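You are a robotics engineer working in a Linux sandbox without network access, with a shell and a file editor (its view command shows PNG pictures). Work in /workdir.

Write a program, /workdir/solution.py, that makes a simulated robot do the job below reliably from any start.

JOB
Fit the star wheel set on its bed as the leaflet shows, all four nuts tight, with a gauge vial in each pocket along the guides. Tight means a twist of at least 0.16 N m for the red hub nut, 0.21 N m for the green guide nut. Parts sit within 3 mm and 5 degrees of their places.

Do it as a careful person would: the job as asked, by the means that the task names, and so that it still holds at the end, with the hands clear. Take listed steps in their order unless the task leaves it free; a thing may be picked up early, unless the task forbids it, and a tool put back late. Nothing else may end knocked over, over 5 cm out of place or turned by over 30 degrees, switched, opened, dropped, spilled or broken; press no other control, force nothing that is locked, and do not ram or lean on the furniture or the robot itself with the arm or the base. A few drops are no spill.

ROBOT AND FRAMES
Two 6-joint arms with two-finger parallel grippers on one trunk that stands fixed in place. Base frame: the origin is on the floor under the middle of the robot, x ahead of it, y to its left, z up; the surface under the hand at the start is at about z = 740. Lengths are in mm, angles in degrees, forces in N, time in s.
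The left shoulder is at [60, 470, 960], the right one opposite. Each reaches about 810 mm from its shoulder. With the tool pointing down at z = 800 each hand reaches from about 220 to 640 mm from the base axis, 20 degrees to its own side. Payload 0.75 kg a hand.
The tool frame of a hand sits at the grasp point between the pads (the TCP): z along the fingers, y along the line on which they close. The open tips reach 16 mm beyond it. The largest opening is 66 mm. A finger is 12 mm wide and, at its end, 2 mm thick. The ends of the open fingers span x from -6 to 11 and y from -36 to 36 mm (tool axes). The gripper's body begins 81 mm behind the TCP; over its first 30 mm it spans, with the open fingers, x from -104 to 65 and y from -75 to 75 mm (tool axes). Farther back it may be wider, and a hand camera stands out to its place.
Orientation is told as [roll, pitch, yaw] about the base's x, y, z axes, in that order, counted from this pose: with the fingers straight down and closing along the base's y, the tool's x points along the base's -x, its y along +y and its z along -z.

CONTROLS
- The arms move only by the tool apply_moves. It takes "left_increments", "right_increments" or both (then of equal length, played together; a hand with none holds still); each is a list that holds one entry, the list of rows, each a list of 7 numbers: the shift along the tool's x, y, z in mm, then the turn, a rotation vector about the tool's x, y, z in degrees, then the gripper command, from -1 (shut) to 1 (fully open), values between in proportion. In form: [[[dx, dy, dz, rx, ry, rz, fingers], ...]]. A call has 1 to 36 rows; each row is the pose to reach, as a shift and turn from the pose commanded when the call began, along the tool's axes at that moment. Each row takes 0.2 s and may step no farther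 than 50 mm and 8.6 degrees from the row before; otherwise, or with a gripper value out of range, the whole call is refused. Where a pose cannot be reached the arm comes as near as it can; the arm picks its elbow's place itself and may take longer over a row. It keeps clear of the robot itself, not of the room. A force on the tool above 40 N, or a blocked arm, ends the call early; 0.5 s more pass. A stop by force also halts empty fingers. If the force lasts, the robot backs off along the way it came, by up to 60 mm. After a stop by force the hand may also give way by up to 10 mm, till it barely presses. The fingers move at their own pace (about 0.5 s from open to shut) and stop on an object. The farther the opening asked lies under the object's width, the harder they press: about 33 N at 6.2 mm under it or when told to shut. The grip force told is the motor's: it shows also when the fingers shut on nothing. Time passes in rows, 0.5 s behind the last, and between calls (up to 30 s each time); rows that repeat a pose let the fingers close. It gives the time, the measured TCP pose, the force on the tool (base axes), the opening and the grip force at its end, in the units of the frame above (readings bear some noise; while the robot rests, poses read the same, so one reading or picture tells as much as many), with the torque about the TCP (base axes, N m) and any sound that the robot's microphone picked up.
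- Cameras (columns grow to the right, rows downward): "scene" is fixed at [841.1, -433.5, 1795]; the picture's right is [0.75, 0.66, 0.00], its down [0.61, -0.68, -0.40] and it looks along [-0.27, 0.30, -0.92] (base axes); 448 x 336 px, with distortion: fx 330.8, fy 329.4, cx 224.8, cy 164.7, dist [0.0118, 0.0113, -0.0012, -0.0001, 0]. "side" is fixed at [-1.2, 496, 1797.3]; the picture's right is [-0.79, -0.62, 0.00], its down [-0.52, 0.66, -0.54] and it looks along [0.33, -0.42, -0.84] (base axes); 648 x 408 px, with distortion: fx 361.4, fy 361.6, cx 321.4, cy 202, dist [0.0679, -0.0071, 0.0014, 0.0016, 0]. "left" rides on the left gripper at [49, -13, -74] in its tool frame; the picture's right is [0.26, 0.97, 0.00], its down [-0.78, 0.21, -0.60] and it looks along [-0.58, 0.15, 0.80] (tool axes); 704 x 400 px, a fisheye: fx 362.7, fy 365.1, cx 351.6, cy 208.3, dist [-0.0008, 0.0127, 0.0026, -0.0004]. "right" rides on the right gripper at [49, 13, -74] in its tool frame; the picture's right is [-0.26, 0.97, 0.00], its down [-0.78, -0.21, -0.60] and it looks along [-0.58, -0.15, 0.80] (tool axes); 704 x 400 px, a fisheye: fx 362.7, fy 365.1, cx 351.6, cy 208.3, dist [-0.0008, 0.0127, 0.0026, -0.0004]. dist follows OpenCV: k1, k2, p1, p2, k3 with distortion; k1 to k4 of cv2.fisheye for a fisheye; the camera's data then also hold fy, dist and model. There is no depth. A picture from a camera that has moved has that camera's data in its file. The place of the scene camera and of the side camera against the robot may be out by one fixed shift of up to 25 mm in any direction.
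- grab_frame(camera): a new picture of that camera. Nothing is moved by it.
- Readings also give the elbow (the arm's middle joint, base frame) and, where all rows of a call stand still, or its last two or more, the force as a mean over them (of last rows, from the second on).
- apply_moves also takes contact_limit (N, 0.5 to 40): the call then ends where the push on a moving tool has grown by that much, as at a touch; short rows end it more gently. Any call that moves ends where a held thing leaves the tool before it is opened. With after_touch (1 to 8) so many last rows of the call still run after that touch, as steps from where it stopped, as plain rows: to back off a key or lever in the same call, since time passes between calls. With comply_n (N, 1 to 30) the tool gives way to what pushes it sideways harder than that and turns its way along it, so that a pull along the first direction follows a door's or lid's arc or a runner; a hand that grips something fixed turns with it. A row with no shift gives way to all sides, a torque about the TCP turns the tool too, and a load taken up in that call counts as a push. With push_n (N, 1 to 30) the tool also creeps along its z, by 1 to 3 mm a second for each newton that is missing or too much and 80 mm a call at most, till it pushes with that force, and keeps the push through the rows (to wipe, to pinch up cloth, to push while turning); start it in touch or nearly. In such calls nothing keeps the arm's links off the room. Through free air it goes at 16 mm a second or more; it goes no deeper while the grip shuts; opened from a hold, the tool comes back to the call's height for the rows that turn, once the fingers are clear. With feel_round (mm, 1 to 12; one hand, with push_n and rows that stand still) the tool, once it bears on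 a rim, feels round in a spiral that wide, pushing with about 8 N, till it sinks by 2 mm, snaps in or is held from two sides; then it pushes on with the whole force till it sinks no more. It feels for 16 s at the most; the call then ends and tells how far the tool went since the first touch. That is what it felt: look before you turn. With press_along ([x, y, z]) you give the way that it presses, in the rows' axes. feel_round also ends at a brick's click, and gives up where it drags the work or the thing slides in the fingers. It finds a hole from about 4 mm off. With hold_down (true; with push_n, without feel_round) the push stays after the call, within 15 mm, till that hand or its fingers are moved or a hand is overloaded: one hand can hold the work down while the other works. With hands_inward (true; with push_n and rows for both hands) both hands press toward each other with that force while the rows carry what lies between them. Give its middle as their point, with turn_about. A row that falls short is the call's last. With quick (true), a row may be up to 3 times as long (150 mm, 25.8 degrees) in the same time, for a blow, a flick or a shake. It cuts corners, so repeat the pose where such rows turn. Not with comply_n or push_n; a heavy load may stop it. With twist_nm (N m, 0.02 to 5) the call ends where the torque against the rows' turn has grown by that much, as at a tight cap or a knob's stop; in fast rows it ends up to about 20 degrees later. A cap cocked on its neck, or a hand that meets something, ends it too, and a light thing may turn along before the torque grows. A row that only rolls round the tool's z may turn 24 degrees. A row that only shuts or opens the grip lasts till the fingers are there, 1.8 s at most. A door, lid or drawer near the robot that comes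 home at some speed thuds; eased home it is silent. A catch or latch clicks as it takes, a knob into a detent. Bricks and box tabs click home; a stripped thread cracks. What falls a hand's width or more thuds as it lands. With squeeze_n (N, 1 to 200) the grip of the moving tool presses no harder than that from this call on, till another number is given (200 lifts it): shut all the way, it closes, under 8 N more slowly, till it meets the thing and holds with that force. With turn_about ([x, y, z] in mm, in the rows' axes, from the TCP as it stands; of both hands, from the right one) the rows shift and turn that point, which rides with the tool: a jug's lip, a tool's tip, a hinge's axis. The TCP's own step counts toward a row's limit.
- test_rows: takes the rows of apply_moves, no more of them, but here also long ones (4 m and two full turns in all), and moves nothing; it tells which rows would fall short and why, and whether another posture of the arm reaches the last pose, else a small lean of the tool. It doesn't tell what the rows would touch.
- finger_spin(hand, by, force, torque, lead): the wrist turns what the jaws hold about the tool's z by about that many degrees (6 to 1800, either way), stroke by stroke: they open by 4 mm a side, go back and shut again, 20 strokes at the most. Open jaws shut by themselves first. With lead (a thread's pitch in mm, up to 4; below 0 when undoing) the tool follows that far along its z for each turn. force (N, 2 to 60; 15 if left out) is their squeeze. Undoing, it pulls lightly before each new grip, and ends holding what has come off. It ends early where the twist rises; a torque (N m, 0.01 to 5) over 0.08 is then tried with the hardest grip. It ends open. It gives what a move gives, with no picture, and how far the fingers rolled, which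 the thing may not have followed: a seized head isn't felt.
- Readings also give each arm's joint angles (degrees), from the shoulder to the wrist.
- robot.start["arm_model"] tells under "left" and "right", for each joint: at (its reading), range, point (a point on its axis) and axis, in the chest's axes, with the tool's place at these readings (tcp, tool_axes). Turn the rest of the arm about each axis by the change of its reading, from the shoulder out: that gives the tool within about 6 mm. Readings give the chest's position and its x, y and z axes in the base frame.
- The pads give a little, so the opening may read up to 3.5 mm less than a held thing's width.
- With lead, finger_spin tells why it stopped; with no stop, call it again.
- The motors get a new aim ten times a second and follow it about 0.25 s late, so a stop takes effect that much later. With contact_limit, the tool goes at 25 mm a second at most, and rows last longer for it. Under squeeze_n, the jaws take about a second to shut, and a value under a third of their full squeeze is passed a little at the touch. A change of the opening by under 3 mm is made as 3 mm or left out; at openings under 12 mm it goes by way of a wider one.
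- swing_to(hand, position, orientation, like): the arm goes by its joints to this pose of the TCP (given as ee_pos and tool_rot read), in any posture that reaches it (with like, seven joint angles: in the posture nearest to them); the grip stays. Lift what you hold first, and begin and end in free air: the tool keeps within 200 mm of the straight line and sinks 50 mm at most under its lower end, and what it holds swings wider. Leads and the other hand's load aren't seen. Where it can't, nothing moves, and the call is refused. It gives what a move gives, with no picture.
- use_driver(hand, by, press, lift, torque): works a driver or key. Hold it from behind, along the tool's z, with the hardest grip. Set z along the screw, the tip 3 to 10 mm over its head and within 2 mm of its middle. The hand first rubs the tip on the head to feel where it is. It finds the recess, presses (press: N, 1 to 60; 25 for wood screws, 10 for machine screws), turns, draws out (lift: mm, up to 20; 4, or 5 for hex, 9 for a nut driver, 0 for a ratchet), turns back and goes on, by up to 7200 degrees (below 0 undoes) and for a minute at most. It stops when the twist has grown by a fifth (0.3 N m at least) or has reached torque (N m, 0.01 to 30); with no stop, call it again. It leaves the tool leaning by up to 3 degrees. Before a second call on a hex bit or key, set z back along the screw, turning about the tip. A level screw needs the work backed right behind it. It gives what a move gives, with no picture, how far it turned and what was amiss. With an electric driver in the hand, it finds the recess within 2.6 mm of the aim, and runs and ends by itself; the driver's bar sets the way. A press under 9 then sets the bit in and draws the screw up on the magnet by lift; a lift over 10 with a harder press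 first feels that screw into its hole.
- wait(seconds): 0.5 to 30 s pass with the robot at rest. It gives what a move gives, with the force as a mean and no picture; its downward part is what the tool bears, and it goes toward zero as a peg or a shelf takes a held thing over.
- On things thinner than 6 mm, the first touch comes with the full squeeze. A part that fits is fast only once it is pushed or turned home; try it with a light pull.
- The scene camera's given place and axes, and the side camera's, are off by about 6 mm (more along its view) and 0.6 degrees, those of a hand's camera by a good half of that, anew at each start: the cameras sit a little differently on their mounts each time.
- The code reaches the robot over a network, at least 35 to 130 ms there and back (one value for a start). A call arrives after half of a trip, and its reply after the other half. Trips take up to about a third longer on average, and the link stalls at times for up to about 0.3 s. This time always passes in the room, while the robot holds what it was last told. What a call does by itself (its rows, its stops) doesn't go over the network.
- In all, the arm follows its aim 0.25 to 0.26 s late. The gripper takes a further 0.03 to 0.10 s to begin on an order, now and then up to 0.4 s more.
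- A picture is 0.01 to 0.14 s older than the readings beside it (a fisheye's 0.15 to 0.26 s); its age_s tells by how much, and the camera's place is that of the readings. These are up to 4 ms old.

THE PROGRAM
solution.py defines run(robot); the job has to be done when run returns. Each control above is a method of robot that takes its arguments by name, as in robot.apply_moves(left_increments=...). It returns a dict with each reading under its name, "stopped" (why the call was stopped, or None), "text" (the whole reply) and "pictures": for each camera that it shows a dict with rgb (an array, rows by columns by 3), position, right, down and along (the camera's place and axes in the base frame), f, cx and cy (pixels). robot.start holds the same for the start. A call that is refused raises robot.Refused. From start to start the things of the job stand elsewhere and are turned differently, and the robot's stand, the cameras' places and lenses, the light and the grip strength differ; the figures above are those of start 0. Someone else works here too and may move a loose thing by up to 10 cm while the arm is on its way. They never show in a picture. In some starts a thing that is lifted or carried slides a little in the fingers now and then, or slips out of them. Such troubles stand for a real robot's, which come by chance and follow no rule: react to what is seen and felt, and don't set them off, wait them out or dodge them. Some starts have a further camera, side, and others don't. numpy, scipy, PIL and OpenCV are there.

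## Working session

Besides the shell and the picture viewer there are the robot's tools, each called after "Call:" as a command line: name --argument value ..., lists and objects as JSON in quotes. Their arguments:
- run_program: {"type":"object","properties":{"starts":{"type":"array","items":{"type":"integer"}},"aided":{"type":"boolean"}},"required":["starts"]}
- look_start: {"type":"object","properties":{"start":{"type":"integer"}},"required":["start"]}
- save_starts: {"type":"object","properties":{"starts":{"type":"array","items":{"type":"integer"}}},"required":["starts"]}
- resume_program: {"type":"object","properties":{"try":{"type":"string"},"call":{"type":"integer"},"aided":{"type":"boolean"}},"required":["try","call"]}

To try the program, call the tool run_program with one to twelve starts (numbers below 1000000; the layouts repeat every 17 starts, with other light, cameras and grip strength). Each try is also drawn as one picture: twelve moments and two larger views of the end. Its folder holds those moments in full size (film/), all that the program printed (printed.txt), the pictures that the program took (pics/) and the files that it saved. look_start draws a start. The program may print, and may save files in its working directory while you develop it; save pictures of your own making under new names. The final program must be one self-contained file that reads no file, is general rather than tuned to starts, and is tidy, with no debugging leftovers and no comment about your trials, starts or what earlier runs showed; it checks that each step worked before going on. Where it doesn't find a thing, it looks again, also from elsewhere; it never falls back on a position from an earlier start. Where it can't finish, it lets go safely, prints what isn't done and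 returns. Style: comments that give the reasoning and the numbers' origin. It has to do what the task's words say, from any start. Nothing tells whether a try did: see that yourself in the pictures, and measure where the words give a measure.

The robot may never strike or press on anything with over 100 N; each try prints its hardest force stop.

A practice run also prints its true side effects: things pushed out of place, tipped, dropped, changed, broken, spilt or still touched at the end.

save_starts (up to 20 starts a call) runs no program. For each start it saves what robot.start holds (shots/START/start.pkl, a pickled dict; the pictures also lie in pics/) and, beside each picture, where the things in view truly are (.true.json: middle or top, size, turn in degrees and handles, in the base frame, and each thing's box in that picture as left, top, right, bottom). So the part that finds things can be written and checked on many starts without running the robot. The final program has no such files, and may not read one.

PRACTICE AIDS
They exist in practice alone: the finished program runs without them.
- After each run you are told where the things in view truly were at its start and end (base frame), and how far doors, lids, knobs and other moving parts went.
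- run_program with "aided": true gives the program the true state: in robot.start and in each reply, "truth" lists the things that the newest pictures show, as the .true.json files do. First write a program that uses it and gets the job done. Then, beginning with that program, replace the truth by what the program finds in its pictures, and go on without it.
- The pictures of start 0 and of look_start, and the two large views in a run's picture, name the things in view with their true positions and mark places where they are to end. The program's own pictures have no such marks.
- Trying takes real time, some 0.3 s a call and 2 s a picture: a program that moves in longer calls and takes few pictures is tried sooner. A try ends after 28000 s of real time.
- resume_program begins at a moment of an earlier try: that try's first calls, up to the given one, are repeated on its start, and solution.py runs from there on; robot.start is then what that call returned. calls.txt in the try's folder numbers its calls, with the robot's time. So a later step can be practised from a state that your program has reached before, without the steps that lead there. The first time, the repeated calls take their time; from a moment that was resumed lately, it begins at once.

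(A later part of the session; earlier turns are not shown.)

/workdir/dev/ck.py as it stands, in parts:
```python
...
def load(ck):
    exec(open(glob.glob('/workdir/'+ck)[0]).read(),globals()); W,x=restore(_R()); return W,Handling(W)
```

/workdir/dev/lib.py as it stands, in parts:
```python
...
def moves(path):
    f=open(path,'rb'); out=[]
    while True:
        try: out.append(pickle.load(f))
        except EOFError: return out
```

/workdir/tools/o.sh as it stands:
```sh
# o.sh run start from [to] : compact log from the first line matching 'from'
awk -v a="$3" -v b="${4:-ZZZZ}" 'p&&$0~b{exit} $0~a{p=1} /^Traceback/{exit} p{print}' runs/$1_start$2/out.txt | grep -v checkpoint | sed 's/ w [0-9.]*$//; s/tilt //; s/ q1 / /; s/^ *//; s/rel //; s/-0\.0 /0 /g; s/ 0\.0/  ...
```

Call:
run_program --starts '[52,53,55,56,57,59,60,63,64,66]' --aided true

```text
start 52: the program ran to its end; ended at 77 s after 56 calls; force stops 1, the hardest at 40 N; side effects: none; picture: runs/041_start52/film.png
truly, at the start (base frame, mm): shaft collar middle [330.0, -290.0, 746.0], turned 137.0 degrees; star wheel middle [684.0, -182.0, 751.0], turned -77.0 degrees; curved guide middle [564.0, 340.0, 745.0], turned -103.0 degrees; star wheel middle [659.0, -345.0, 751.0], turned 87.0 degrees; curved guide middle [720.0, 317.0, 745.0], turned -89.0 degrees; post spacer middle [465.0, -166.0, 746.0], turned -22.0 degrees; post spacer middle [396.0, -176.0, 746.0], turned -40.0 degrees; post spacer middle [531.0, -227.0, 746.0], turned -9.0 degrees; gauge vial middle [443.0, 139.0, 771.0], turned -119.0 degrees; gauge vial middle [528.0, -161.0, 771.0], turned -26.0 degrees; gauge vial middle [459.0, -94.0, 771.0], turned 80.0 degrees; gauge vial middle [404.0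, -380.0, 771.0], turned -99.0 degrees; red hub nut middle [466.0, 20.0, 753.0], turned 56.0 degrees; green guide nut middle [325.0, 211.0, 753.0], turned -92.0 degrees; green guide nut middle [356.0, -52.0, 753.0], turned -117.0 degrees; green guide nut middle [372.0, 361.0, 753.0], turned 166.0 degrees
truly, at the end (base frame, mm): shaft collar middle [330.0, -290.0, 746.0], turned 137.0 degrees; star wheel middle [684.0, -182.0, 751.0], turned -77.0 degrees; curved guide middle [564.0, 340.0, 745.0], turned -103.0 degrees; star wheel middle [659.0, -345.0, 751.0], turned 87.0 degrees; curved guide middle [720.0, 317.0, 745.0], turned -89.0 degrees; post spacer middle [465.0, -166.0, 746.0], turned -22.0 degrees; post spacer middle [396.0, -176.0, 746.0], turned -40.0 degrees; post spacer middle [531.0, -227.0, 746.0], turned -9.0 degrees; gauge vial middle [443.0, 139.0, 771.0], turned -119.0 degrees; gauge vial middle [528.0, -161.0, 771.0], turned -26.0 degrees; gauge vial middle [459.0, -94.0, 771.0], turned 80.0 degrees; gauge vial middle [404.0, -380.0, 771.0], turned -99.0 degrees; red hub nut middle [466.0, 20.0, 753.0], turned 56.0 degrees; green guide nut middle [325.0, 211.0, 753.0], turned -92.0 degrees; green guide nut middle [356.0, -52.0, 753.0], turned -117.0 degrees; green guide nut middle [372.0, 361.0, 753.0], turned 166.0 degrees
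n53 the right arm was stopped: stopped (right hand): the force on the tool passed its limit at 40 N (the readings are from after the stop); the commanded pose is now the measured one
not done: the collar, the lower guide, the lower wheel, the middle spacer, the left spacer, the right spacer, the upper guide, the upper wheel, the middle green nut, the left green nut, the right green nut, the red nut, the vial at 22.5 degrees, the vial at -22.5 degrees, the vial at 67.5 degrees, the vial at -67.5 degrees

start 53: the program ran to its end; ended at 2670 s after 1601 calls; force stops 0; side effects: none; picture: runs/041_start53/film.png
truly, at the start (base frame, mm): shaft collar middle [372.0, -394.0, 746.0], turned 147.0 degrees; star wheel middle [702.0, -208.0, 751.0], turned -75.0 degrees; curved guide middle [572.0, 274.0, 745.0], turned -92.0 degrees; star wheel middle [672.0, -354.0, 751.0], turned -141.0 degrees; curved guide middle [725.0, 305.0, 745.0], turned -89.0 degrees; post spacer middle [560.0, -148.0, 746.0], turned -178.0 degrees; post spacer middle [474.0, -159.0, 746.0], turned 88.0 degrees; post spacer middle [514.0, -270.0, 746.0], turned 13.0 degrees; gauge vial middle [520.0, -207.0, 771.0], turned -124.0 degrees; gauge vial middle [353.0, 273.0, 771.0], turned 54.0 degrees; gauge vial middle [387.0, -216.0, 771.0], turned -93.0 degrees; gauge vial middle [516.0, -435.0, 771.0], turned 109.0 degrees; red hub nut middle [382.0, 88.0, 753.0], turned -94.0 degrees; green guide nut middle [405.0, 445.0, 753.0], turned -54.0 degrees; green guide nut middle [468.0, 64.0, 753.0], turned -7.0 degrees; green guide nut middle [349.0, 193.0, 753.0], turned -72.0 degrees
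truly, at the end (base frame, mm): shaft collar middle [613.0, 29.0, 758.0], turned -131.0 degrees; star wheel middle [614.0, 30.0, 797.0], turned -91.0 degrees; curved guide middle [657.0, 30.0, 791.0], turned -90.0 degrees; star wheel middle [614.0, 30.0, 775.0], turned -90.0 degrees; curved guide middle [656.0, 30.0, 769.0], turned -90.0 degrees; post spacer middle [614.0, -57.0, 780.0], turned -160.0 degrees; post spacer middle [614.0, 117.0, 780.0], turned 138.0 degrees; post spacer middle [702.0, 30.0, 780.0], turned 78.0 degrees; gauge vial middle [666.0, 8.0, 783.0], turned -122.0 degrees; gauge vial middle [668.0, 52.0, 783.0], turned 147.0 degrees; gauge vial middle [636.0, 84.0, 783.0], turned -79.0 degrees; gauge vial middle [635.0, -22.0, 783.0], turned -142.0 degrees; red hub nut middle [614.0, 30.0, 821.0], turned -39.0 degrees; green guide nut middle [614.0, -58.0, 809.0], turned -78.0 degrees; green guide nut middle [701.0, 30.0, 809.0], turned 16.0 degrees; green guide nut middle [614.0, 117.0, 809.0], turned -53.0 degrees
n416 the spacer is not where it was
n1259 the left arm cannot go there: it found no way there; nothing moved
n1293 the left arm cannot go there: it found no way there; nothing moved
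n1324 the left arm cannot go there: it found no way there; nothing moved
n1358 the right arm cannot go there: it found no way there; nothing moved
n1506 the left arm cannot go there: it found no way there; nothing moved
n1538 the left arm cannot go there: it found no way there; nothing moved

start 55: the program ran to its end; ended at 4106 s after 2885 calls; force stops 0; side effects: none; picture: runs/041_start55/film.png
truly, at the start (base frame, mm): shaft collar middle [458.0, 223.0, 746.0], turned 94.0 degrees; star wheel middle [701.0, -238.0, 751.0], turned -97.0 degrees; curved guide middle [519.0, 360.0, 745.0], turned -9.0 degrees; star wheel middle [584.0, -287.0, 751.0], turned -133.0 degrees; curved guide middle [713.0, 311.0, 745.0], turned -93.0 degrees; post spacer middle [447.0, -41.0, 746.0], turned 74.0 degrees; post spacer middle [392.0, -329.0, 746.0], turned 3.0 degrees; post spacer middle [455.0, -324.0, 746.0], turned 127.0 degrees; gauge vial middle [611.0, 198.0, 771.0], turned 125.0 degrees; gauge vial middle [392.0, -190.0, 771.0], turned -29.0 degrees; gauge vial middle [506.0, -145.0, 771.0], turned -77.0 degrees; gauge vial middle [478.0, -90.0, 771.0], turned 118.0 degrees; red hub nut middle [358.0, 28.0, 753.0], turned -173.0 degrees; green guide nut middle [542.0, 227.0, 753.0], turned 21.0 degrees; green guide nut middle [334.0, 95.0, 753.0], turned 26.0 degrees; green guide nut middle [333.0, 293.0, 753.0], turned -80.0 degrees
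truly, at the end (base frame, mm): star wheel middle [614.0, 30.0, 797.0], turned -89.0 degrees; curved guide middle [656.0, 30.0, 791.0], turned -90.0 degrees; star wheel middle [614.0, 30.0, 775.0], turned -90.0 degrees; curved guide middle [657.0, 30.0, 769.0], turned -90.0 degrees; post spacer middle [702.0, 30.0, 780.0], turned 117.0 degrees; post spacer middle [614.0, 118.0, 780.0], turned 66.0 degrees; post spacer middle [614.0, -57.0, 780.0], turned 62.0 degrees; gauge vial middle [586.0, 208.0, 754.0], turned -139.0 degrees; gauge vial middle [668.0, 53.0, 783.0], turned -11.0 degrees; gauge vial middle [667.0, 9.0, 783.0], turned -88.0 degrees; gauge vial middle [636.0, 83.0, 783.0], turned -104.0 degrees; red hub nut middle [614.0, 30.0, 821.0], turned -99.0 degrees; green guide nut middle [614.0, 117.0, 809.0], turned 6.0 degrees; green guide nut middle [614.0, -57.0, 809.0], turned -47.0 degrees; green guide nut middle [701.0, 30.0, 809.0], turned -44.0 degrees
n247 the right arm cannot go there: it found no way there; nothing moved
n285 the middle spacer has shifted in the fingers
n322 the right arm cannot go there: it found no way there; nothing moved
n633 the right arm cannot go there: it found no way there; nothing moved
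n643 the left arm cannot go there: it found no way there; nothing moved
n668 the right arm cannot go there: it found no way there; nothing moved
n697 the right arm cannot go there: it found no way there; nothing moved
n726 the right arm cannot go there: it found no way there; nothing moved
n1448 the right arm cannot go there: it found no way there; nothing moved
n1483 the right arm cannot go there: it found no way there; nothing moved
n1516 the right arm cannot go there: it found no way there; nothing moved
n1549 the right arm cannot go there: it found no way there; nothing moved
n1583 the right arm cannot go there: it found no way there; nothing moved
n1692 the vial at 67.5 degrees has shifted in the fingers
n1720 the left arm was stopped: stopped in row 10 (left hand): the held thing left the tool; the commanded pose is now the measured one
n1881 the vial at 67.5 degrees has shifted in the fingers
n1943 the vial at 67.5 degrees has shifted in the fingers
n2133 no vial is found
n2258 no vial is found
n2383 no vial is found
n2508 no vial is found
n2633 no vial is found
n2758 no vial is found
n2883 no vial is found
not done: the vial at -67.5 degrees

start 56: the program ran to its end; ended at 3190 s after 1929 calls; force stops 0; side effects: none; picture: runs/041_start56/film.png
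truly, at the start (base frame, mm): shaft collar middle [321.0, -123.0, 746.0], turned 65.0 degrees; star wheel middle [663.0, -204.0, 751.0], turned -75.0 degrees; curved guide middle [515.0, 285.0, 745.0], turned -96.0 degrees; star wheel middle [510.0, -403.0, 751.0], turned 102.0 degrees; curved guide middle [672.0, 301.0, 745.0], turned -97.0 degrees; post spacer middle [345.0, 160.0, 746.0], turned -115.0 degrees; post spacer middle [395.0, -2.0, 746.0], turned 138.0 degrees; post spacer middle [346.0, -307.0, 746.0], turned 121.0 degrees; gauge vial middle [444.0, -79.0, 771.0], turned -114.0 degrees; gauge vial middle [285.0, 214.0, 771.0], turned -58.0 degrees; gauge vial middle [320.0, 8.0, 771.0], turned 119.0 degrees; gauge vial middle [292.0, -322.0, 771.0], turned -107.0 degrees; red hub nut middle [537.0, -160.0, 753.0], turned 15.0 degrees; green guide nut middle [408.0, 87.0, 753.0], turned 110.0 degrees; green guide nut middle [417.0, 445.0, 753.0], turned -92.0 degrees; green guide nut middle [455.0, 145.0, 753.0], turned 57.0 degrees
truly, at the end (base frame, mm): shaft collar middle [563.0, 30.0, 758.0], turned 88.0 degrees; star wheel middle [564.0, 30.0, 775.0], turned -90.0 degrees; curved guide middle [606.0, 30.0, 769.0], turned -90.0 degrees; star wheel middle [564.0, 30.0, 797.0], turned -90.0 degrees; curved guide middle [607.0, 29.0, 791.0], turned -90.0 degrees; post spacer middle [564.0, 117.0, 780.0], turned -110.0 degrees; post spacer middle [652.0, 30.0, 780.0], turned 148.0 degrees; post spacer middle [564.0, -58.0, 780.0], turned 66.0 degrees; gauge vial middle [618.0, 51.0, 783.0], turned -98.0 degrees; gauge vial middle [617.0, 7.0, 783.0], turned -87.0 degrees; gauge vial middle [587.0, 83.0, 783.0], turned 170.0 degrees; gauge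 vial middle [586.0, -24.0, 783.0], turned 138.0 degrees; red hub nut middle [564.0, 30.0, 821.0], turned -14.0 degrees; green guide nut middle [564.0, 117.0, 809.0], turned 126.0 degrees; green guide nut middle [564.0, -58.0, 809.0], turned -81.0 degrees; green guide nut middle [652.0, 30.0, 809.0], turned -54.0 degrees
n139 the guide is not where it was
n163 the left arm was stopped: stopped in row 8 (left hand): the held thing left the tool; the commanded pose is now the measured one
n305 the right arm cannot go there: it found no way there; nothing moved
n343 the right arm cannot go there: it found no way there; nothing moved
n375 the right arm cannot go there: it found no way there; nothing moved
n407 the right arm cannot go there: it found no way there; nothing moved
n668 the right arm cannot go there: it found no way there; nothing moved
n700 the right arm cannot go there: it found no way there; nothing moved
n730 the right arm cannot go there: it found no way there; nothing moved
n1379 the vial at 22.5 degrees has shifted in the fingers
n1574 the vial at 67.5 degrees has shifted in the fingers
n1604 the left arm was stopped: stopped in row 10 (left hand): the held thing left the tool; the commanded pose is now the measured one
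n1653 the vial at 67.5 degrees has shifted in the fingers
n1704 the vial at 67.5 degrees has shifted in the fingers
n1733 the left arm was stopped: stopped in row 6 (left hand): the held thing left the tool; the commanded pose is now the measured one
n1825 the vial at -67.5 degrees has shifted in the fingers
n1870 the vial at -67.5 degrees has shifted in the fingers

start 57: the program ran to its end; ended at 75 s after 56 calls; force stops 1, the hardest at 40 N; side effects: none; picture: runs/041_start57/film.png
truly, at the start (base frame, mm): shaft collar middle [370.0, -289.0, 746.0], turned -149.0 degrees; star wheel middle [693.0, -203.0, 751.0], turned -72.0 degrees; curved guide middle [586.0, 295.0, 745.0], turned -90.0 degrees; star wheel middle [637.0, -389.0, 751.0], turned -40.0 degrees; curved guide middle [708.0, 270.0, 745.0], turned -92.0 degrees; post spacer middle [516.0, -120.0, 746.0], turned 58.0 degrees; post spacer middle [351.0, -86.0, 746.0], turned 105.0 degrees; post spacer middle [576.0, -230.0, 746.0], turned 11.0 degrees; gauge vial middle [374.0, 326.0, 771.0], turned -131.0 degrees; gauge vial middle [537.0, -175.0, 771.0], turned -12.0 degrees; gauge vial middle [449.0, -28.0, 771.0], turned 39.0 degrees; gauge vial middle [373.0, 113.0, 771.0], turned -22.0 degrees; red hub nut middle [502.0, -270.0, 753.0], turned 71.0 degrees; green guide nut middle [393.0, 380.0, 753.0], turned 73.0 degrees; green guide nut middle [442.0, 286.0, 753.0], turned 28.0 degrees; green guide nut middle [426.0, 98.0, 753.0], turned 152.0 degrees
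truly, at the end (base frame, mm): shaft collar middle [370.0, -289.0, 746.0], turned -149.0 degrees; star wheel middle [693.0, -203.0, 751.0], turned -72.0 degrees; curved guide middle [586.0, 295.0, 745.0], turned -90.0 degrees; star wheel middle [637.0, -389.0, 751.0], turned -40.0 degrees; curved guide middle [708.0, 270.0, 745.0], turned -92.0 degrees; post spacer middle [516.0, -120.0, 746.0], turned 58.0 degrees; post spacer middle [351.0, -86.0, 746.0], turned 105.0 degrees; post spacer middle [576.0, -230.0, 746.0], turned 11.0 degrees; gauge vial middle [374.0, 326.0, 771.0], turned -131.0 degrees; gauge vial middle [537.0, -175.0, 771.0], turned -12.0 degrees; gauge vial middle [449.0, -28.0, 771.0], turned 39.0 degrees; gauge vial middle [373.0, 113.0, 771.0], turned -22.0 degrees; red hub nut middle [502.0, -270.0, 753.0], turned 71.0 degrees; green guide nut middle [393.0, 380.0, 753.0], turned 73.0 degrees; green guide nut middle [442.0, 286.0, 753.0], turned 28.0 degrees; green guide nut middle [426.0, 98.0, 753.0], turned 152.0 degrees
n53 the right arm was stopped: stopped (right hand): the force on the tool passed its limit at 40 N (the readings are from after the stop); the commanded pose is now the measured one
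not done: the collar, the lower guide, the lower wheel, the middle spacer, the left spacer, the right spacer, the upper guide, the upper wheel, the middle green nut, the left green nut, the right green nut, the red nut, the vial at 22.5 degrees, the vial at -22.5 degrees, the vial at 67.5 degrees, the vial at -67.5 degrees

start 59: the program ran to its end; ended at 3449 s after 2083 calls; force stops 0; side effects: none; picture: runs/041_start59/film.png
truly, at the start (base frame, mm): shaft collar middle [487.0, -115.0, 746.0], turned -147.0 degrees; star wheel middle [708.0, -193.0, 751.0], turned -79.0 degrees; curved guide middle [514.0, 280.0, 745.0], turned -96.0 degrees; star wheel middle [718.0, -418.0, 751.0], turned -104.0 degrees; curved guide middle [682.0, 293.0, 745.0], turned -88.0 degrees; post spacer middle [395.0, -309.0, 746.0], turned 157.0 degrees; post spacer middle [636.0, -309.0, 746.0], turned -123.0 degrees; post spacer middle [416.0, -264.0, 746.0], turned 9.0 degrees; gauge vial middle [350.0, 146.0, 771.0], turned -66.0 degrees; gauge vial middle [361.0, -173.0, 771.0], turned -160.0 degrees; gauge vial middle [415.0, 128.0, 771.0], turned -60.0 degrees; gauge vial middle [563.0, -230.0, 771.0], turned 8.0 degrees; red hub nut middle [340.0, -364.0, 753.0], turned -178.0 degrees; green guide nut middle [523.0, 500.0, 753.0], turned -34.0 degrees; green guide nut middle [398.0, 43.0, 753.0], turned -121.0 degrees; green guide nut middle [317.0, 271.0, 753.0], turned 131.0 degrees
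truly, at the end (base frame, mm): shaft collar middle [613.0, 29.0, 758.0], turned -136.0 degrees; star wheel middle [614.0, 30.0, 797.0], turned -90.0 degrees; curved guide middle [656.0, 30.0, 791.0], turned -90.0 degrees; star wheel middle [614.0, 30.0, 775.0], turned -90.0 degrees; curved guide middle [656.0, 31.0, 769.0], turned -90.0 degrees; post spacer middle [702.0, 30.0, 780.0], turned -130.0 degrees; post spacer middle [614.0, -57.0, 780.0], turned -94.0 degrees; post spacer middle [615.0, 118.0, 780.0], turned 54.0 degrees; gauge vial middle [636.0, -22.0, 783.0], turned -84.0 degrees; gauge vial middle [668.0, 51.0, 783.0], turned -136.0 degrees; gauge vial middle [637.0, 82.0, 783.0], turned -132.0 degrees; gauge vial middle [667.0, 7.0, 783.0], turned 33.0 degrees; red hub nut middle [614.0, 30.0, 821.0], turned 103.0 degrees; green guide nut middle [701.0, 30.0, 809.0], turned -106.0 degrees; green guide nut middle [614.0, 117.0, 809.0], turned -113.0 degrees; green guide nut middle [614.0, -58.0, 809.0], turned -136.0 degrees
n227 the spacer is not where it was
n286 the middle spacer has shifted in the fingers
n473 the guide is not where it was
n580 the right arm cannot go there: it found no way there; nothing moved
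n611 the right arm cannot go there: it found no way there; nothing moved
n640 the right arm cannot go there: it found no way there; nothing moved
n977 the right arm cannot go there: it found no way there; nothing moved
n1014 the right arm cannot go there: it found no way there; nothing moved
n1044 the right arm cannot go there: it found no way there; nothing moved
n1074 the right arm cannot go there: it found no way there; nothing moved
n1106 the right arm cannot go there: it found no way there; nothing moved
n1492 the right arm cannot go there: it found no way there; nothing moved
n1529 the right arm cannot go there: it found no way there; nothing moved
n1567 the right arm cannot go there: it found no way there; nothing moved
n1603 the right arm cannot go there: it found no way there; nothing moved
n1636 the right arm cannot go there: it found no way there; nothing moved
n1821 the vial at 67.5 degrees has shifted in the fingers
n1864 the vial at 67.5 degrees has shifted in the fingers
n1906 the vial at 67.5 degrees has shifted in the fingers
n1951 the vial at 67.5 degrees has shifted in the fingers

start 60: the program ran to its end; ended at 1368 s after 959 calls; force stops 0; side effects: none; picture: runs/041_start60/film.png
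truly, at the start (base frame, mm): shaft collar middle [451.0, -139.0, 746.0], turned 90.0 degrees; star wheel middle [686.0, -201.0, 751.0], turned -77.0 degrees; curved guide middle [568.0, 315.0, 745.0], turned -92.0 degrees; star wheel middle [633.0, -384.0, 751.0], turned 155.0 degrees; curved guide middle [714.0, 288.0, 745.0], turned -87.0 degrees; post spacer middle [512.0, -145.0, 746.0], turned 150.0 degrees; post spacer middle [361.0, -297.0, 746.0], turned -31.0 degrees; post spacer middle [487.0, -265.0, 746.0], turned -116.0 degrees; gauge vial middle [318.0, 256.0, 771.0], turned -126.0 degrees; gauge vial middle [567.0, -164.0, 771.0], turned 177.0 degrees; gauge vial middle [467.0, -3.0, 771.0], turned -28.0 degrees; gauge vial middle [324.0, -205.0, 771.0], turned 92.0 degrees; red hub nut middle [476.0, -206.0, 753.0], turned -21.0 degrees; green guide nut middle [399.0, 98.0, 753.0], turned 41.0 degrees; green guide nut middle [330.0, 159.0, 753.0], turned -63.0 degrees; green guide nut middle [423.0, 199.0, 753.0], turned 62.0 degrees
truly, at the end (base frame, mm): shaft collar middle [614.0, 31.0, 758.0], turned 100.0 degrees; star wheel middle [686.0, -201.0, 751.0], turned -77.0 degrees; curved guide middle [575.0, 310.0, 745.0], turned -93.0 degrees; star wheel middle [614.0, 30.0, 775.0], turned 180.0 degrees; curved guide middle [656.0, 30.0, 769.0], turned -90.0 degrees; post spacer middle [702.0, 30.0, 780.0], turned -179.0 degrees; post spacer middle [614.0, -57.0, 780.0], turned -119.0 degrees; post spacer middle [614.0, 117.0, 780.0], turned -78.0 degrees; gauge vial middle [318.0, 256.0, 771.0], turned -126.0 degrees; gauge vial middle [567.0, -164.0, 771.0], turned 177.0 degrees; gauge vial middle [467.0, -3.0, 771.0], turned -28.0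 degrees; gauge vial middle [324.0, -205.0, 771.0], turned 92.0 degrees; red hub nut middle [476.0, -206.0, 753.0], turned -21.0 degrees; green guide nut middle [399.0, 98.0, 753.0], turned 41.0 degrees; green guide nut middle [330.0, 159.0, 753.0], turned -63.0 degrees; green guide nut middle [423.0, 199.0, 753.0], turned 62.0 degrees
n422 the left spacer does not go on
n545 the guide does not lie in the fingers as it should
n573 the guide does not lie in the fingers as it should
n601 the guide does not lie in the fingers as it should
n630 the guide does not lie in the fingers as it should
n737 the upper guide does not go on
n842 the upper guide does not go on
n946 the upper guide does not go on
not done: the upper guide, the upper wheel, the middle green nut, the left green nut, the right green nut, the red nut, the vial at 22.5 degrees, the vial at -22.5 degrees, the vial at 67.5 degrees, the vial at -67.5 degrees

start 63: the program ran to its end; ended at 2431 s after 1469 calls; force stops 0; side effects: none; picture: runs/041_start63/film.png
truly, at the start (base frame, mm): shaft collar middle [397.0, -308.0, 746.0], turned 38.0 degrees; star wheel middle [698.0, -206.0, 751.0], turned -83.0 degrees; curved guide middle [586.0, 295.0, 745.0], turned -90.0 degrees; star wheel middle [723.0, -396.0, 751.0], turned 2.0 degrees; curved guide middle [728.0, 319.0, 745.0], turned -90.0 degrees; post spacer middle [476.0, -22.0, 746.0], turned -148.0 degrees; post spacer middle [520.0, -430.0, 746.0], turned -166.0 degrees; post spacer middle [517.0, -260.0, 746.0], turned 122.0 degrees; gauge vial middle [388.0, 257.0, 771.0], turned 62.0 degrees; gauge vial middle [355.0, 135.0, 771.0], turned -115.0 degrees; gauge vial middle [467.0, 207.0, 771.0], turned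 -93.0 degrees; gauge vial middle [432.0, 112.0, 771.0], turned 28.0 degrees; red hub nut middle [589.0, -448.0, 753.0], turned 12.0 degrees; green guide nut middle [424.0, 317.0, 753.0], turned -146.0 degrees; green guide nut middle [426.0, 43.0, 753.0], turned 147.0 degrees; green guide nut middle [327.0, 307.0, 753.0], turned 150.0 degrees
truly, at the end (base frame, mm): shaft collar middle [614.0, 30.0, 758.0], turned 92.0 degrees; star wheel middle [614.0, 30.0, 797.0], turned -91.0 degrees; curved guide middle [656.0, 30.0, 791.0], turned -90.0 degrees; star wheel middle [614.0, 30.0, 775.0], turned 0.0 degrees; curved guide middle [656.0, 30.0, 769.0], turned -90.0 degrees; post spacer middle [702.0, 30.0, 780.0], turned -179.0 degrees; post spacer middle [614.0, 118.0, 780.0], turned -100.0 degrees; post spacer middle [614.0, -57.0, 780.0], turned 104.0 degrees; gauge vial middle [388.0, 257.0, 771.0], turned 62.0 degrees; gauge vial middle [668.0, 51.0, 783.0], turned -97.0 degrees; gauge vial middle [468.0, 205.0, 771.0], turned -93.0 degrees; gauge vial middle [442.0, 106.0, 771.0], turned 27.0 degrees; red hub nut middle [614.0, 30.0, 821.0], turned 43.0 degrees; green guide nut middle [614.0, 118.0, 809.0], turned -172.0 degrees; green guide nut middle [701.0, 30.0, 809.0], turned 75.0 degrees; green guide nut middle [614.0, -57.0, 809.0], turned 19.0 degrees
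n145 the guide is not where it was
n860 the right arm cannot go there: it found no way there; nothing moved
n863 the right arm cannot go there: it found no way there; nothing moved
n1253 the right arm cannot go there: it found no way there; nothing moved
n1288 the right arm cannot go there: it found no way there; nothing moved
n1323 the right arm cannot go there: it found no way there; nothing moved
n1360 the right arm cannot go there: it found no way there; nothing moved
n1393 the right arm cannot go there: it found no way there; nothing moved
n1425 the right arm cannot go there: it found no way there; nothing moved
n1457 the right arm cannot go there: it found no way there; nothing moved
not done: the vial at -22.5 degrees, the vial at 67.5 degrees, the vial at -67.5 degrees

start 64: the program ran to its end; ended at 1122 s after 799 calls; force stops 0; side effects: none; picture: runs/041_start64/film.png
truly, at the start (base frame, mm): shaft collar middle [461.0, 31.0, 746.0], turned 96.0 degrees; star wheel middle [652.0, -188.0, 751.0], turned 146.0 degrees; curved guide middle [570.0, 327.0, 745.0], turned -86.0 degrees; star wheel middle [618.0, -421.0, 751.0], turned 145.0 degrees; curved guide middle [710.0, 277.0, 745.0], turned -88.0 degrees; post spacer middle [440.0, -51.0, 746.0], turned 58.0 degrees; post spacer middle [400.0, 9.0, 746.0], turned -84.0 degrees; post spacer middle [408.0, -340.0, 746.0], turned -145.0 degrees; gauge vial middle [412.0, 183.0, 771.0], turned -38.0 degrees; gauge vial middle [423.0, 341.0, 771.0], turned 151.0 degrees; gauge vial middle [379.0, 113.0, 771.0], turned 73.0 degrees; gauge vial middle [441.0, -139.0, 771.0], turned 6.0 degrees; red hub nut middle [517.0, -267.0, 753.0], turned -83.0 degrees; green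 guide nut middle [535.0, 512.0, 753.0], turned 176.0 degrees; green guide nut middle [486.0, 190.0, 753.0], turned -74.0 degrees; green guide nut middle [339.0, 242.0, 753.0], turned 155.0 degrees
truly, at the end (base frame, mm): shaft collar middle [614.0, 29.0, 758.0], turned 80.0 degrees; star wheel middle [652.0, -188.0, 751.0], turned 146.0 degrees; curved guide middle [581.0, 321.0, 745.0], turned -85.0 degrees; star wheel middle [614.0, 30.0, 775.0], turned 180.0 degrees; curved guide middle [656.0, 30.0, 769.0], turned -90.0 degrees; post spacer middle [702.0, 30.0, 780.0], turned 44.0 degrees; post spacer middle [614.0, 118.0, 780.0], turned -107.0 degrees; post spacer middle [614.0, -57.0, 780.0], turned 143.0 degrees; gauge vial middle [412.0, 183.0, 771.0], turned -38.0 degrees; gauge vial middle [423.0, 341.0, 771.0], turned 151.0 degrees; gauge vial middle [379.0, 113.0, 771.0], turned 73.0 degrees; gauge vial middle [441.0, -139.0, 771.0], turned 6.0 degrees; red hub nut middle [517.0, -267.0, 753.0], turned -83.0 degrees; green guide nut middle [535.0, 512.0, 753.0], turned 176.0 degrees; green guide nut middle [486.0, 190.0, 753.0], turned -74.0 degrees; green guide nut middle [339.0, 242.0, 753.0], turned 155.0 degrees
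n254 the right arm cannot go there: it found no way there; nothing moved
n287 the right arm cannot go there: it found no way there; nothing moved
n317 the right arm cannot go there: it found no way there; nothing moved
n351 the right arm cannot go there: it found no way there; nothing moved
n374 the spacer is not where it was
n400 the right arm cannot go there: it found no way there; nothing moved
n569 the guide does not lie in the fingers as it should
n599 the guide does not lie in the fingers as it should
n636 the upper guide has shifted in the fingers
n688 the upper guide has shifted in the fingers
n729 the upper guide has shifted in the fingers
n758 the guide does not lie in the fingers as it should
n789 the guide does not lie in the fingers as it should
not done: the upper guide, the upper wheel, the middle green nut, the left green nut, the right green nut, the red nut, the vial at 22.5 degrees, the vial at -22.5 degrees, the vial at 67.5 degrees, the vial at -67.5 degrees

start 66: the program ran to its end; ended at 331 s after 255 calls; force stops 0; side effects: none; picture: runs/041_start66/film.png
truly, at the start (base frame, mm): shaft collar middle [323.0, -42.0, 746.0], turned -135.0 degrees; star wheel middle [642.0, -176.0, 751.0], turned -58.0 degrees; curved guide middle [558.0, 291.0, 745.0], turned 92.0 degrees; star wheel middle [722.0, -395.0, 751.0], turned -92.0 degrees; curved guide middle [733.0, 325.0, 745.0], turned -89.0 degrees; post spacer middle [506.0, -277.0, 746.0], turned -152.0 degrees; post spacer middle [371.0, -226.0, 746.0], turned 115.0 degrees; post spacer middle [508.0, -234.0, 746.0], turned 54.0 degrees; gauge vial middle [427.0, 369.0, 771.0], turned 65.0 degrees; gauge vial middle [490.0, -113.0, 771.0], turned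 -103.0 degrees; gauge vial middle [486.0, -5.0, 771.0], turned 136.0 degrees; gauge vial middle [503.0, -184.0, 771.0], turned 31.0 degrees; red hub nut middle [358.0, -340.0, 753.0], turned 114.0 degrees; green guide nut middle [322.0, 88.0, 753.0], turned 141.0 degrees; green guide nut middle [407.0, 151.0, 753.0], turned 147.0 degrees; green guide nut middle [500.0, 431.0, 753.0], turned 67.0 degrees
truly, at the end (base frame, mm): shaft collar middle [276.0, 27.0, 746.0], turned -130.0 degrees; star wheel middle [642.0, -176.0, 751.0], turned -58.0 degrees; curved guide middle [558.0, 291.0, 745.0], turned 92.0 degrees; star wheel middle [722.0, -395.0, 751.0], turned -92.0 degrees; curved guide middle [733.0, 325.0, 745.0], turned -89.0 degrees; post spacer middle [506.0, -277.0, 746.0], turned -152.0 degrees; post spacer middle [371.0, -226.0, 746.0], turned 115.0 degrees; post spacer middle [508.0, -234.0, 746.0], turned 54.0 degrees; gauge vial middle [427.0, 369.0, 771.0], turned 65.0 degrees; gauge vial middle [490.0, -113.0, 771.0], turned -103.0 degrees; gauge vial middle [486.0, -5.0, 771.0], turned 136.0 degrees; gauge vial middle [503.0, -184.0, 771.0], turned 31.0 degrees; red hub nut middle [358.0, -340.0, 753.0], turned 114.0 degrees; green guide nut middle [322.0, 88.0, 753.0], turned 141.0 degrees; green guide nut middle [407.0, 151.0, 753.0], turned 147.0 degrees; green guide nut middle [500.0, 431.0, 753.0], turned 67.0 degrees
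n90 the collar is not where it was
n130 the collar is not in the fingers
n145 the collar is not where it was
n182 the collar is not in the fingers
n220 the collar is not in the fingers
n235 the collar is not where it was
n250 the collar is not where it was
not done: the collar, the lower guide, the lower wheel, the middle spacer, the left spacer, the right spacer, the upper guide, the upper wheel, the middle green nut, the left green nut, the right green nut, the red nut, the vial at 22.5 degrees, the vial at -22.5 degrees, the vial at 67.5 degrees, the vial at -67.5 degrees
```

```bash
cd /workdir; cat > tools/m.py <<'E'
import pickle,sys,numpy as np
np.set_printoptions(precision=0,suppress=True,linewidth=200)
f=open(f'/workdir/runs/{sys.argv[1]}_start{sys.argv[2]}/moves.pkl','rb')
while 1:
    try: m=pickle.load(f)
    except EOFError: break
    if int(sys.argv[3])<=m[0]<=int(sys.argv[4]): print(m[0],m[1][0],'from',m[2],'to',m[3],'cmd',m[4],m[5],m[6],m[8])
E
python tools/m.py 041 52 46 56; python tools/m.py 041 57 50 53; echo; python tools/m.py 041 53 46 56; sh tools/o.sh 041 66 "^BEARINGS" "^TROUBLE 145" | cut -c1-230
```

```text
48 r from [ 52.  50.  56. -33.  44.  54.] to [ 52.  28.  56. -32.  44.  54.] cmd [ 52.  25.  56. -33.  44.  54.] None [ 1.  1. -1.] 66.0
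49 r from [ 52.  28.  56. -32.  44.  54.] to [ 34.  42.  21.  16.  69. -33.] cmd [ 34.  42.  20.  17.  70. -34.] None [-6. -4. -3.] 66.0
50 r from [ 34.  42.  21.  16.  69. -33.] to [ 34.  65.  20.  16.  70. -33.] cmd [ 34.  64.  20.  17.  70. -33.] None [2. 1. 1.] 66.0
53 r from [ 34.  65.  20.  16.  70. -33.] to [ 34.  63.  27.  17.  67. -34.] cmd [ 34.  40.  20.  17.  70. -33.] None [14. 10. -6.] 66.0
56 r from [ 34.  63.  22.  17.  69. -33.] to [  0. -20. 126.  -0.  63.   1.] cmd [  0. -21. 126.  -1.  63.   1.] None [ 4. -0.  0.] 66.0
50 r from [ 33.  40.  25.  21.  67. -31.] to [ 33.  62.  24.  20.  67. -31.] cmd [ 33.  62.  24.  20.  67. -31.] None [3. 3. 2.] 65.9
53 r from [ 33.  63.  24.  20.  67. -31.] to [ 33.  56.  27.  21.  66. -31.] cmd [ 33.  37.  24.  20.  67. -31.] None [ 0.  1. -1.] 65.9

48 r from [ 67.   1. 107.  -1.  71.  -1.] to [ 43. -10. 119.  -2.  70.  -1.] cmd [ 43. -12. 119.  -2.  69.  -1.] None [3. 3. 1.] 65.9
51 r from [ 43. -10. 119.  -2.  70.  -1.] to [ 12. -14. 123.  -1.  70.  -2.] cmd [ 12. -16. 123.  -1.  69.  -2.] None [4. 0. 0.] 65.9
54 r from [ 12. -15. 123.  -1.  70.  -2.] to [12.  9. 96. -1. 74. -2.] cmd [12.  9. 95. -1. 74. -2.] None [-4. -1. -2.] 65.9
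BEARINGS t130 17 [615.9 29.0 751.7] 0 ['[-0.6 -0.1 -0.6 2.1 0.9 -0.3]', '[0.9 0.1 0.1 -2.7 -0.2 -1.5]']
look 85 bed 0.86 n321 x1 [0.7 -0.1 0.9 0 -0.2 0] | collar 0.83 n205 x0 [-0.2 -0.2 -0.3 0 0 0] | greenN 0.88 n158 x0 [-2.0 -1.4 3.8 0 0 -3.5] | greenN 0.85 n156 x6 [-2.6 -0.7 4.2 0 0 -20.8] | greenN 0.84 n154 x3 [-1.4 -2.0 3.8 0 0 
TAKE n85 t137 collar cost 1.1 p0.4 l (324,-43) L44 a75 h0 t0 c0.7 q[62, 58, 46, 69] -> l (616,29) L44 a-1 h0 t0 c0.0 q[62, 54, -3, 19]
look 90 collar 07 n275 x2 [-0.7 -0.3 -1.5 -0.1 0.1 0] | collar 07 n275 x1 [-1.3 -0.5 -1.2 0 0.1 0]
TROUBLE 90 the collar is not where it was
look 97 bed 0.76 n369 x0 [0.4 -0.5 0.5 0 -0.1 -0.1] | greenN 0.82 n109 x0 [-0.8 0.2 2.6 0 0 -0.9] | greenN 0.72 n112 x3 [-1.1 0.6 2.9 0 0 -13.5] | greenN 0.80 n111 x3 [-1.1 -0.4 3.2 0 0 13.7] | vial 0.75 n118 x0 [1.8 1.4 -2.2 0 0 
look 102 bed 0.91 n142 x0 [0.3 -0.3 0.2 0 0 0] | collar 0.87 n201 x0 [0.4 -1.1 -0.4 0 0 0] | greenN 0.85 n183 x0 [-0.3 0.4 2.2 0 0 0.4] | greenN 0.84 n183 x4 [-0.2 0.5 2.2 0 0 -18.4] | greenN 0.85 n186 x5 [-0.6 0.4 2.6 0 0 19.1] |
TAKE n102 t160 collar cost 1.3 p0.4 l (277,26) L44 a100 h0 t0 c0.9 q[58, 66, 38, 81] -> l (616,29) L44 a-1 h0 t0 c0.0 q[62, 54, -3, 19]
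SHORT 105 ["left hand out of reach, approached as far as the arm can: row 8 (row 8: the arm would meet the robot's body; short by 3.0 mm and 0 degrees)"]
look 107 collar 0.76 n251 x1 [1.0 0.5 -0.7 0.1 -0.1 0]
SHORT 109 ["left hand out of reach, approached as far as the arm can: row 2 (row 2: the arm would meet the robot's body; short by 21.0 mm and 0 degrees)"]
look 111 collar 0.77 n247 x0 [0.4 0.5 -0.5 0.1 0 0]
SHORT 113 ["left hand out of reach, approached as far as the arm can: row 2 (row 2: the arm would meet the robot's body; short by 10.0 mm and 0 degrees)"]
SHORT 115 ["left hand out of reach, approached as far as the arm can: row 2 (row 2: the arm would meet the robot's body; short by 12.0 mm and 0 degrees)"]
SHORT 117 ["left hand out of reach, approached as far as the arm can: row 2 (row 2: the arm would meet the robot's body; short by 38.0 mm and 2.0 degrees)"]
SHORT 119 ["left hand out of reach, approached as far as the arm can: row 2 (row 2: the arm would meet the robot's body; short by 39.0 mm and 2.0 degrees)"]
SHORT 121 ["left hand out of reach, approached as far as the arm can: row 2 (row 2: the arm would meet the robot's body; short by 38.0 mm and 2.0 degrees)"]
SHORT 123 ["left hand out of reach, approached as far as the arm can: row 2 (row 2: the arm would meet the robot's body; short by 35.0 mm and 2.0 degrees)"]
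SHORT 125 ["left hand out of reach, approached as far as the arm can: row 2 (row 2: the arm would meet the robot's body; short by 38.0 mm and 3.0 degrees)"]
look 130 
TROUBLE 130 the collar is not in the fingers
look 137 bed 0.83 n269 x0 [0.5 0.3 0.5 0 -0.1 0] | greenN 0.88 n154 x0 [-0.6 0.8 3.3 0 0 0.9] | greenN 0.87 n158 x4 [-0.3 1.0 3.5 0 0 -16.7] | greenN 0.87 n154 x6 [-1.0 0.6 3.8 0 0 19.3] | greenN 0.91 n137 x0 [-2.8 -1.2 4.7 0 0 -0
look 140 bed 0.92 n142 x0 [0.3 -0.5 -0.2 0 0 0] | collar 0.86 n201 x0 [0.3 -0.4 -0.5 0 0 0] | greenN 0.85 n182 x0 [-0.3 0.3 1.4 0 0 0.8] | greenN 0.84 n182 x5 [-0.2 0.3 1.3 0 0 -17.9] | greenN 0.83 n183 x5 [-0.5 0.2 1.7 0 0 18.9] 
TAKE n140 t200 collar cost 2.1 p0.8 l (277,25) L38 a76 h0 t0 c0.9 q[47, 87, 45, 57] -> l (616,29) L38 a-4 h0 t0 c0.4 q[65, 45, -7, 32]
look 145 collar 0.23 n281 x0 [0.1 -0.3 -0.5 0 0 0] | collar 0.23 n282 x0 [0 -0.3 -0.4 0.1 0 0]
```

```bash
cd /workdir; sh tools/o.sh 041 64 "^TAKE n5[45]" "^TROUBLE 636" | cut -c1-250 | grep -v "^look [0-9]* bed.*greenN" | head -32; sh tools/o.sh 041 60 "^TAKE n6[34]" "^TROUBLE 737" | cut -c1-150 | grep -v "^look" | awk 'NR<8||NR%6==0' | head -24
```

```text
TAKE n554 t772 guide cost 3.3 p2.5 l (523,327) L38 a-60 h0 t0 c0.7 q[50, 78, -49, 48] -> l (611,31) L38 a2 h0 t0 c0.0 q[59, 51, 3, 30]
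look 559 guide 0.61 n568 x7 [-1.6 2.1 0 0.4 0.1 0.1]
look 562 guide 0.52 n503 x4 [-1.0 0.6 0.7 0.2 0.1 -0.1]
look 569 guide* 0.45 n453 x5 [-2.6 1.8 -1.7 0.9 0.1 -1.0] | guide* 0.46 n450 x1 [-2.7 1.8 -1.7 0.9 0.1 -1.0] | guide* 0.46 n459 x2 [-1.6 1.2 -1.8 -2.6 -5.9 -0.2] | guide* 0.46 n449 x2 [-3.7 2.5 -1.3 4.4 6.2 -1.0] | guide* 0.23 n675 x9 [-2.2 1.9 -8.1 
TROUBLE 569 the guide does not lie in the fingers as it should
look 573 guide* 0.47 n450 x1 [-2.7 1.9 -1.5 0.9 0.2 -1.8] | guide* 0.46 n455 x1 [-2.8 1.9 -1.5 0.9 0.1 0.3] | guide* 0.46 n448 x1 [-1.7 1.2 -1.7 -2.7 -5.9 -0.8] | guide* 0.38 n399 x1 [-3.4 2.1 2.2 1.9 4.5 -1.0] | guide* 0.46 n453 x3 [-0.4 0.5 -1.8 -6
TAKE n582 t812 guide cost 3.3 p2.5 l (524,329) L38 a-58 h0 t0 c0.8 q[49, 81, -50, 46] -> l (611,31) L38 a1 h0 t0 c0.0 q[59, 51, 3, 30]
look 587 guide 0.62 n567 x4 [-1.5 1.4 0.2 0.3 0.1 0]
look 590 guide 0.53 n525 x3 [-0.8 0.6 0.6 0.1 0.1 -0.3]
look 599 guide* 0.45 n470 x2 [2.1 -1.2 -0.4 0.3 0.3 0] | guide* 0.47 n447 x2 [2.2 -1.4 1.5 -1.0 0.7 0.6] | guide* 0.47 n449 x3 [3.2 -1.9 1.5 -4.3 -5.4 -0.1] | guide* 0.47 n440 x3 [1.3 -0.8 1.3 2.5 6.8 0] | guide* 0.22 n552 x2 [2.3 -1.5 4.1 -1.7 -2.7 
TROUBLE 599 the guide does not lie in the fingers as it should
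look 603 guide* 0.45 n470 x1 [2.2 -1.2 -0.6 0.4 0.1 -1.2] | guide* 0.45 n469 x1 [2.2 -1.2 -0.6 0.4 0.1 -1.2] | guide* 0.44 n436 x3 [3.2 -1.9 2.6 -5.3 -5.4 2.4] | guide* 0.44 n463 x1 [1.1 -0.6 -0.8 3.9 6.2 -1.4] | guide* 0.44 n470 x5 [4.7 -2.6 0.1 -6.
TAKE n612 t856 guide cost 4.2 p2.8 l (526,325) L44 a-56 h0 t0 c1.4 q[50, 83, -60, 46] -> l (611,31) L44 a1 h0 t0 c0.1 q[56, 60, 5, 19]
look 617 guide 0.62 n591 x3 [-1.4 1.1 0 0.2 0 0]
look 620 guide 0.55 n583 x1 [-0.5 0.3 0.3 0 0.1 0.2]
look 631 guide* 0.48 n492 x1 [0.2 -0.2 0.4 -0.3 0.2 -1.8] | guide* 0.51 n495 x0 [0.2 -0.2 0.5 -0.3 0.3 0.8] | guide* 0.49 n493 x1 [1.1 -0.7 0.6 -3.7 -5.8 -0.9] | guide* 0.48 n491 x2 [-0.6 0.3 0.5 3.1 6.4 -2.0] | guide* 0.19 n610 x1 [-0.1 -0.3 0.1 -0.
hold err [0.6 0.1 -0.3] [0.5 0 -0.6] w 26.3 truth ([575.0, 325.0, 850.0], [844.0, 855.0], -86.0, 0)
THREAD n631 t877 the upper guide entry 26.0 l (611,31) L44 a1 h0 t0 c0.2 q[56, 60, 5, 19]
n633 [7.8 -1.9 107.5] [-3.7 0.1] yaw -0.4 lag -1.16 47.0 f [-5.4 3.5 -1.1]
n634 [0.8 0.8 55.8] [0.2 -0.2] yaw 0 lag -1.02 50.9 f [0.2 -1.0 0.4]
look 636 bed 0.60 n295 x1 [-0.7 0.8 -0.4 0 0.2 -0.1] | spacer 0.47 n33 x0 [-3.2 -0.1 2.1 0 0 0] | spacer 0.74 n38 x1 [2.6 4.8 2.9 0 0 0] | wheel 0.67 n47 x0 | guide 0.78 n172 x1 | guide* 0.46 n501 x3 [0.2 0 -0.7 0.3 -0.2 0.5] | guide* 0.47 n504 x1 [1
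TAKE n643 t897 guide cost 5.8 p3.1 l (533,317) L32 a-33 h0 t0 c1.3 q[41, 95, -50, 25] -> l (613,36) L32 a18 h5 t0 c1.3 q[57, 51, 15, 41]
hold err [6.2 0.1 0.1] [0.3 -0.4 -2.0] w 26.6 truth ([576.0, 310.0, 849.0], [843.0, 854.0], -91.0, 0)
THREAD n662 t918 the upper guide entry 26.0 l (613,36) L32 a16 h0 t0 c1.4 q[58, 49, 14, 41]
n664 [4.8 -2.6 106.9] [-3.8 1.1] yaw -0.2 lag -0.33 49.9 f [-7.2 5.0 -1.5]
n665 [-0.6 0.2 56.5] [0.4 -0.2] yaw 0.1 lag -0.79 54.4 f [-7.3 4.9 -1.6]
> [0.4 -0.1 57.1] [0.5 -0.3] yaw 0 top 57.8 
n668 [-2.5 1.2 32.3] [0.1 -0.1] yaw -0.1 lag -0.57 54.8 f [0.5 0 -0.3]
n674 [4.6 0 26.9] [-0.7 0.1] yaw 1.0 lag 0.16 56.5 f [-2.5 1.7 6.4]
n681 [-5.4 1.7 30.5] [0.8 0] yaw -0.1 lag -3.64 54.2 f [9.2 -5.1 -3.5]
n688 [3.2 -0.3 26.2] [-1.0 0.3] yaw -1.1 lag 0.24 56.1 f [-1.9 1.5 5.8]
n694 [8.0 -0.6 25.3] [-1.2 -0.1] yaw 0.7 lag 0.63 57.1 f [2.9 -3.0 12.2]
n702 [-0.6 1.9 26.5] [-0.7 0.3] yaw 0.3 lag 0.25 53.9 f [0.7 -0.2 6.3]
n708 [4.5 0.4 26.2] [-0.8 0.3] yaw 2.1 lag 0.41 55.1 f [-0.2 -0.4 9.8]
n714 [7.5 -2.4 26.3] [-0.4 0.4] yaw 0.2 lag 0.32 56.8 f [-6.6 4.2 6.7]
n722 [-0.8 1.2 26.4] [-0.9 0.2] yaw -0.4 lag 0.13 53.5 f [1.9 -0.1 7.2]
n728 [4.8 1.0 26.1] [-0.9 0.1] yaw 1.9 lag 0.34 54.6 f [-5.2 5.1 6.7]
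n734 [7.2 -3.5 26.7] [-0.5 0.8] yaw -0.2 lag 0.43 56.0 f [-5.7 3.2 7.6]
```

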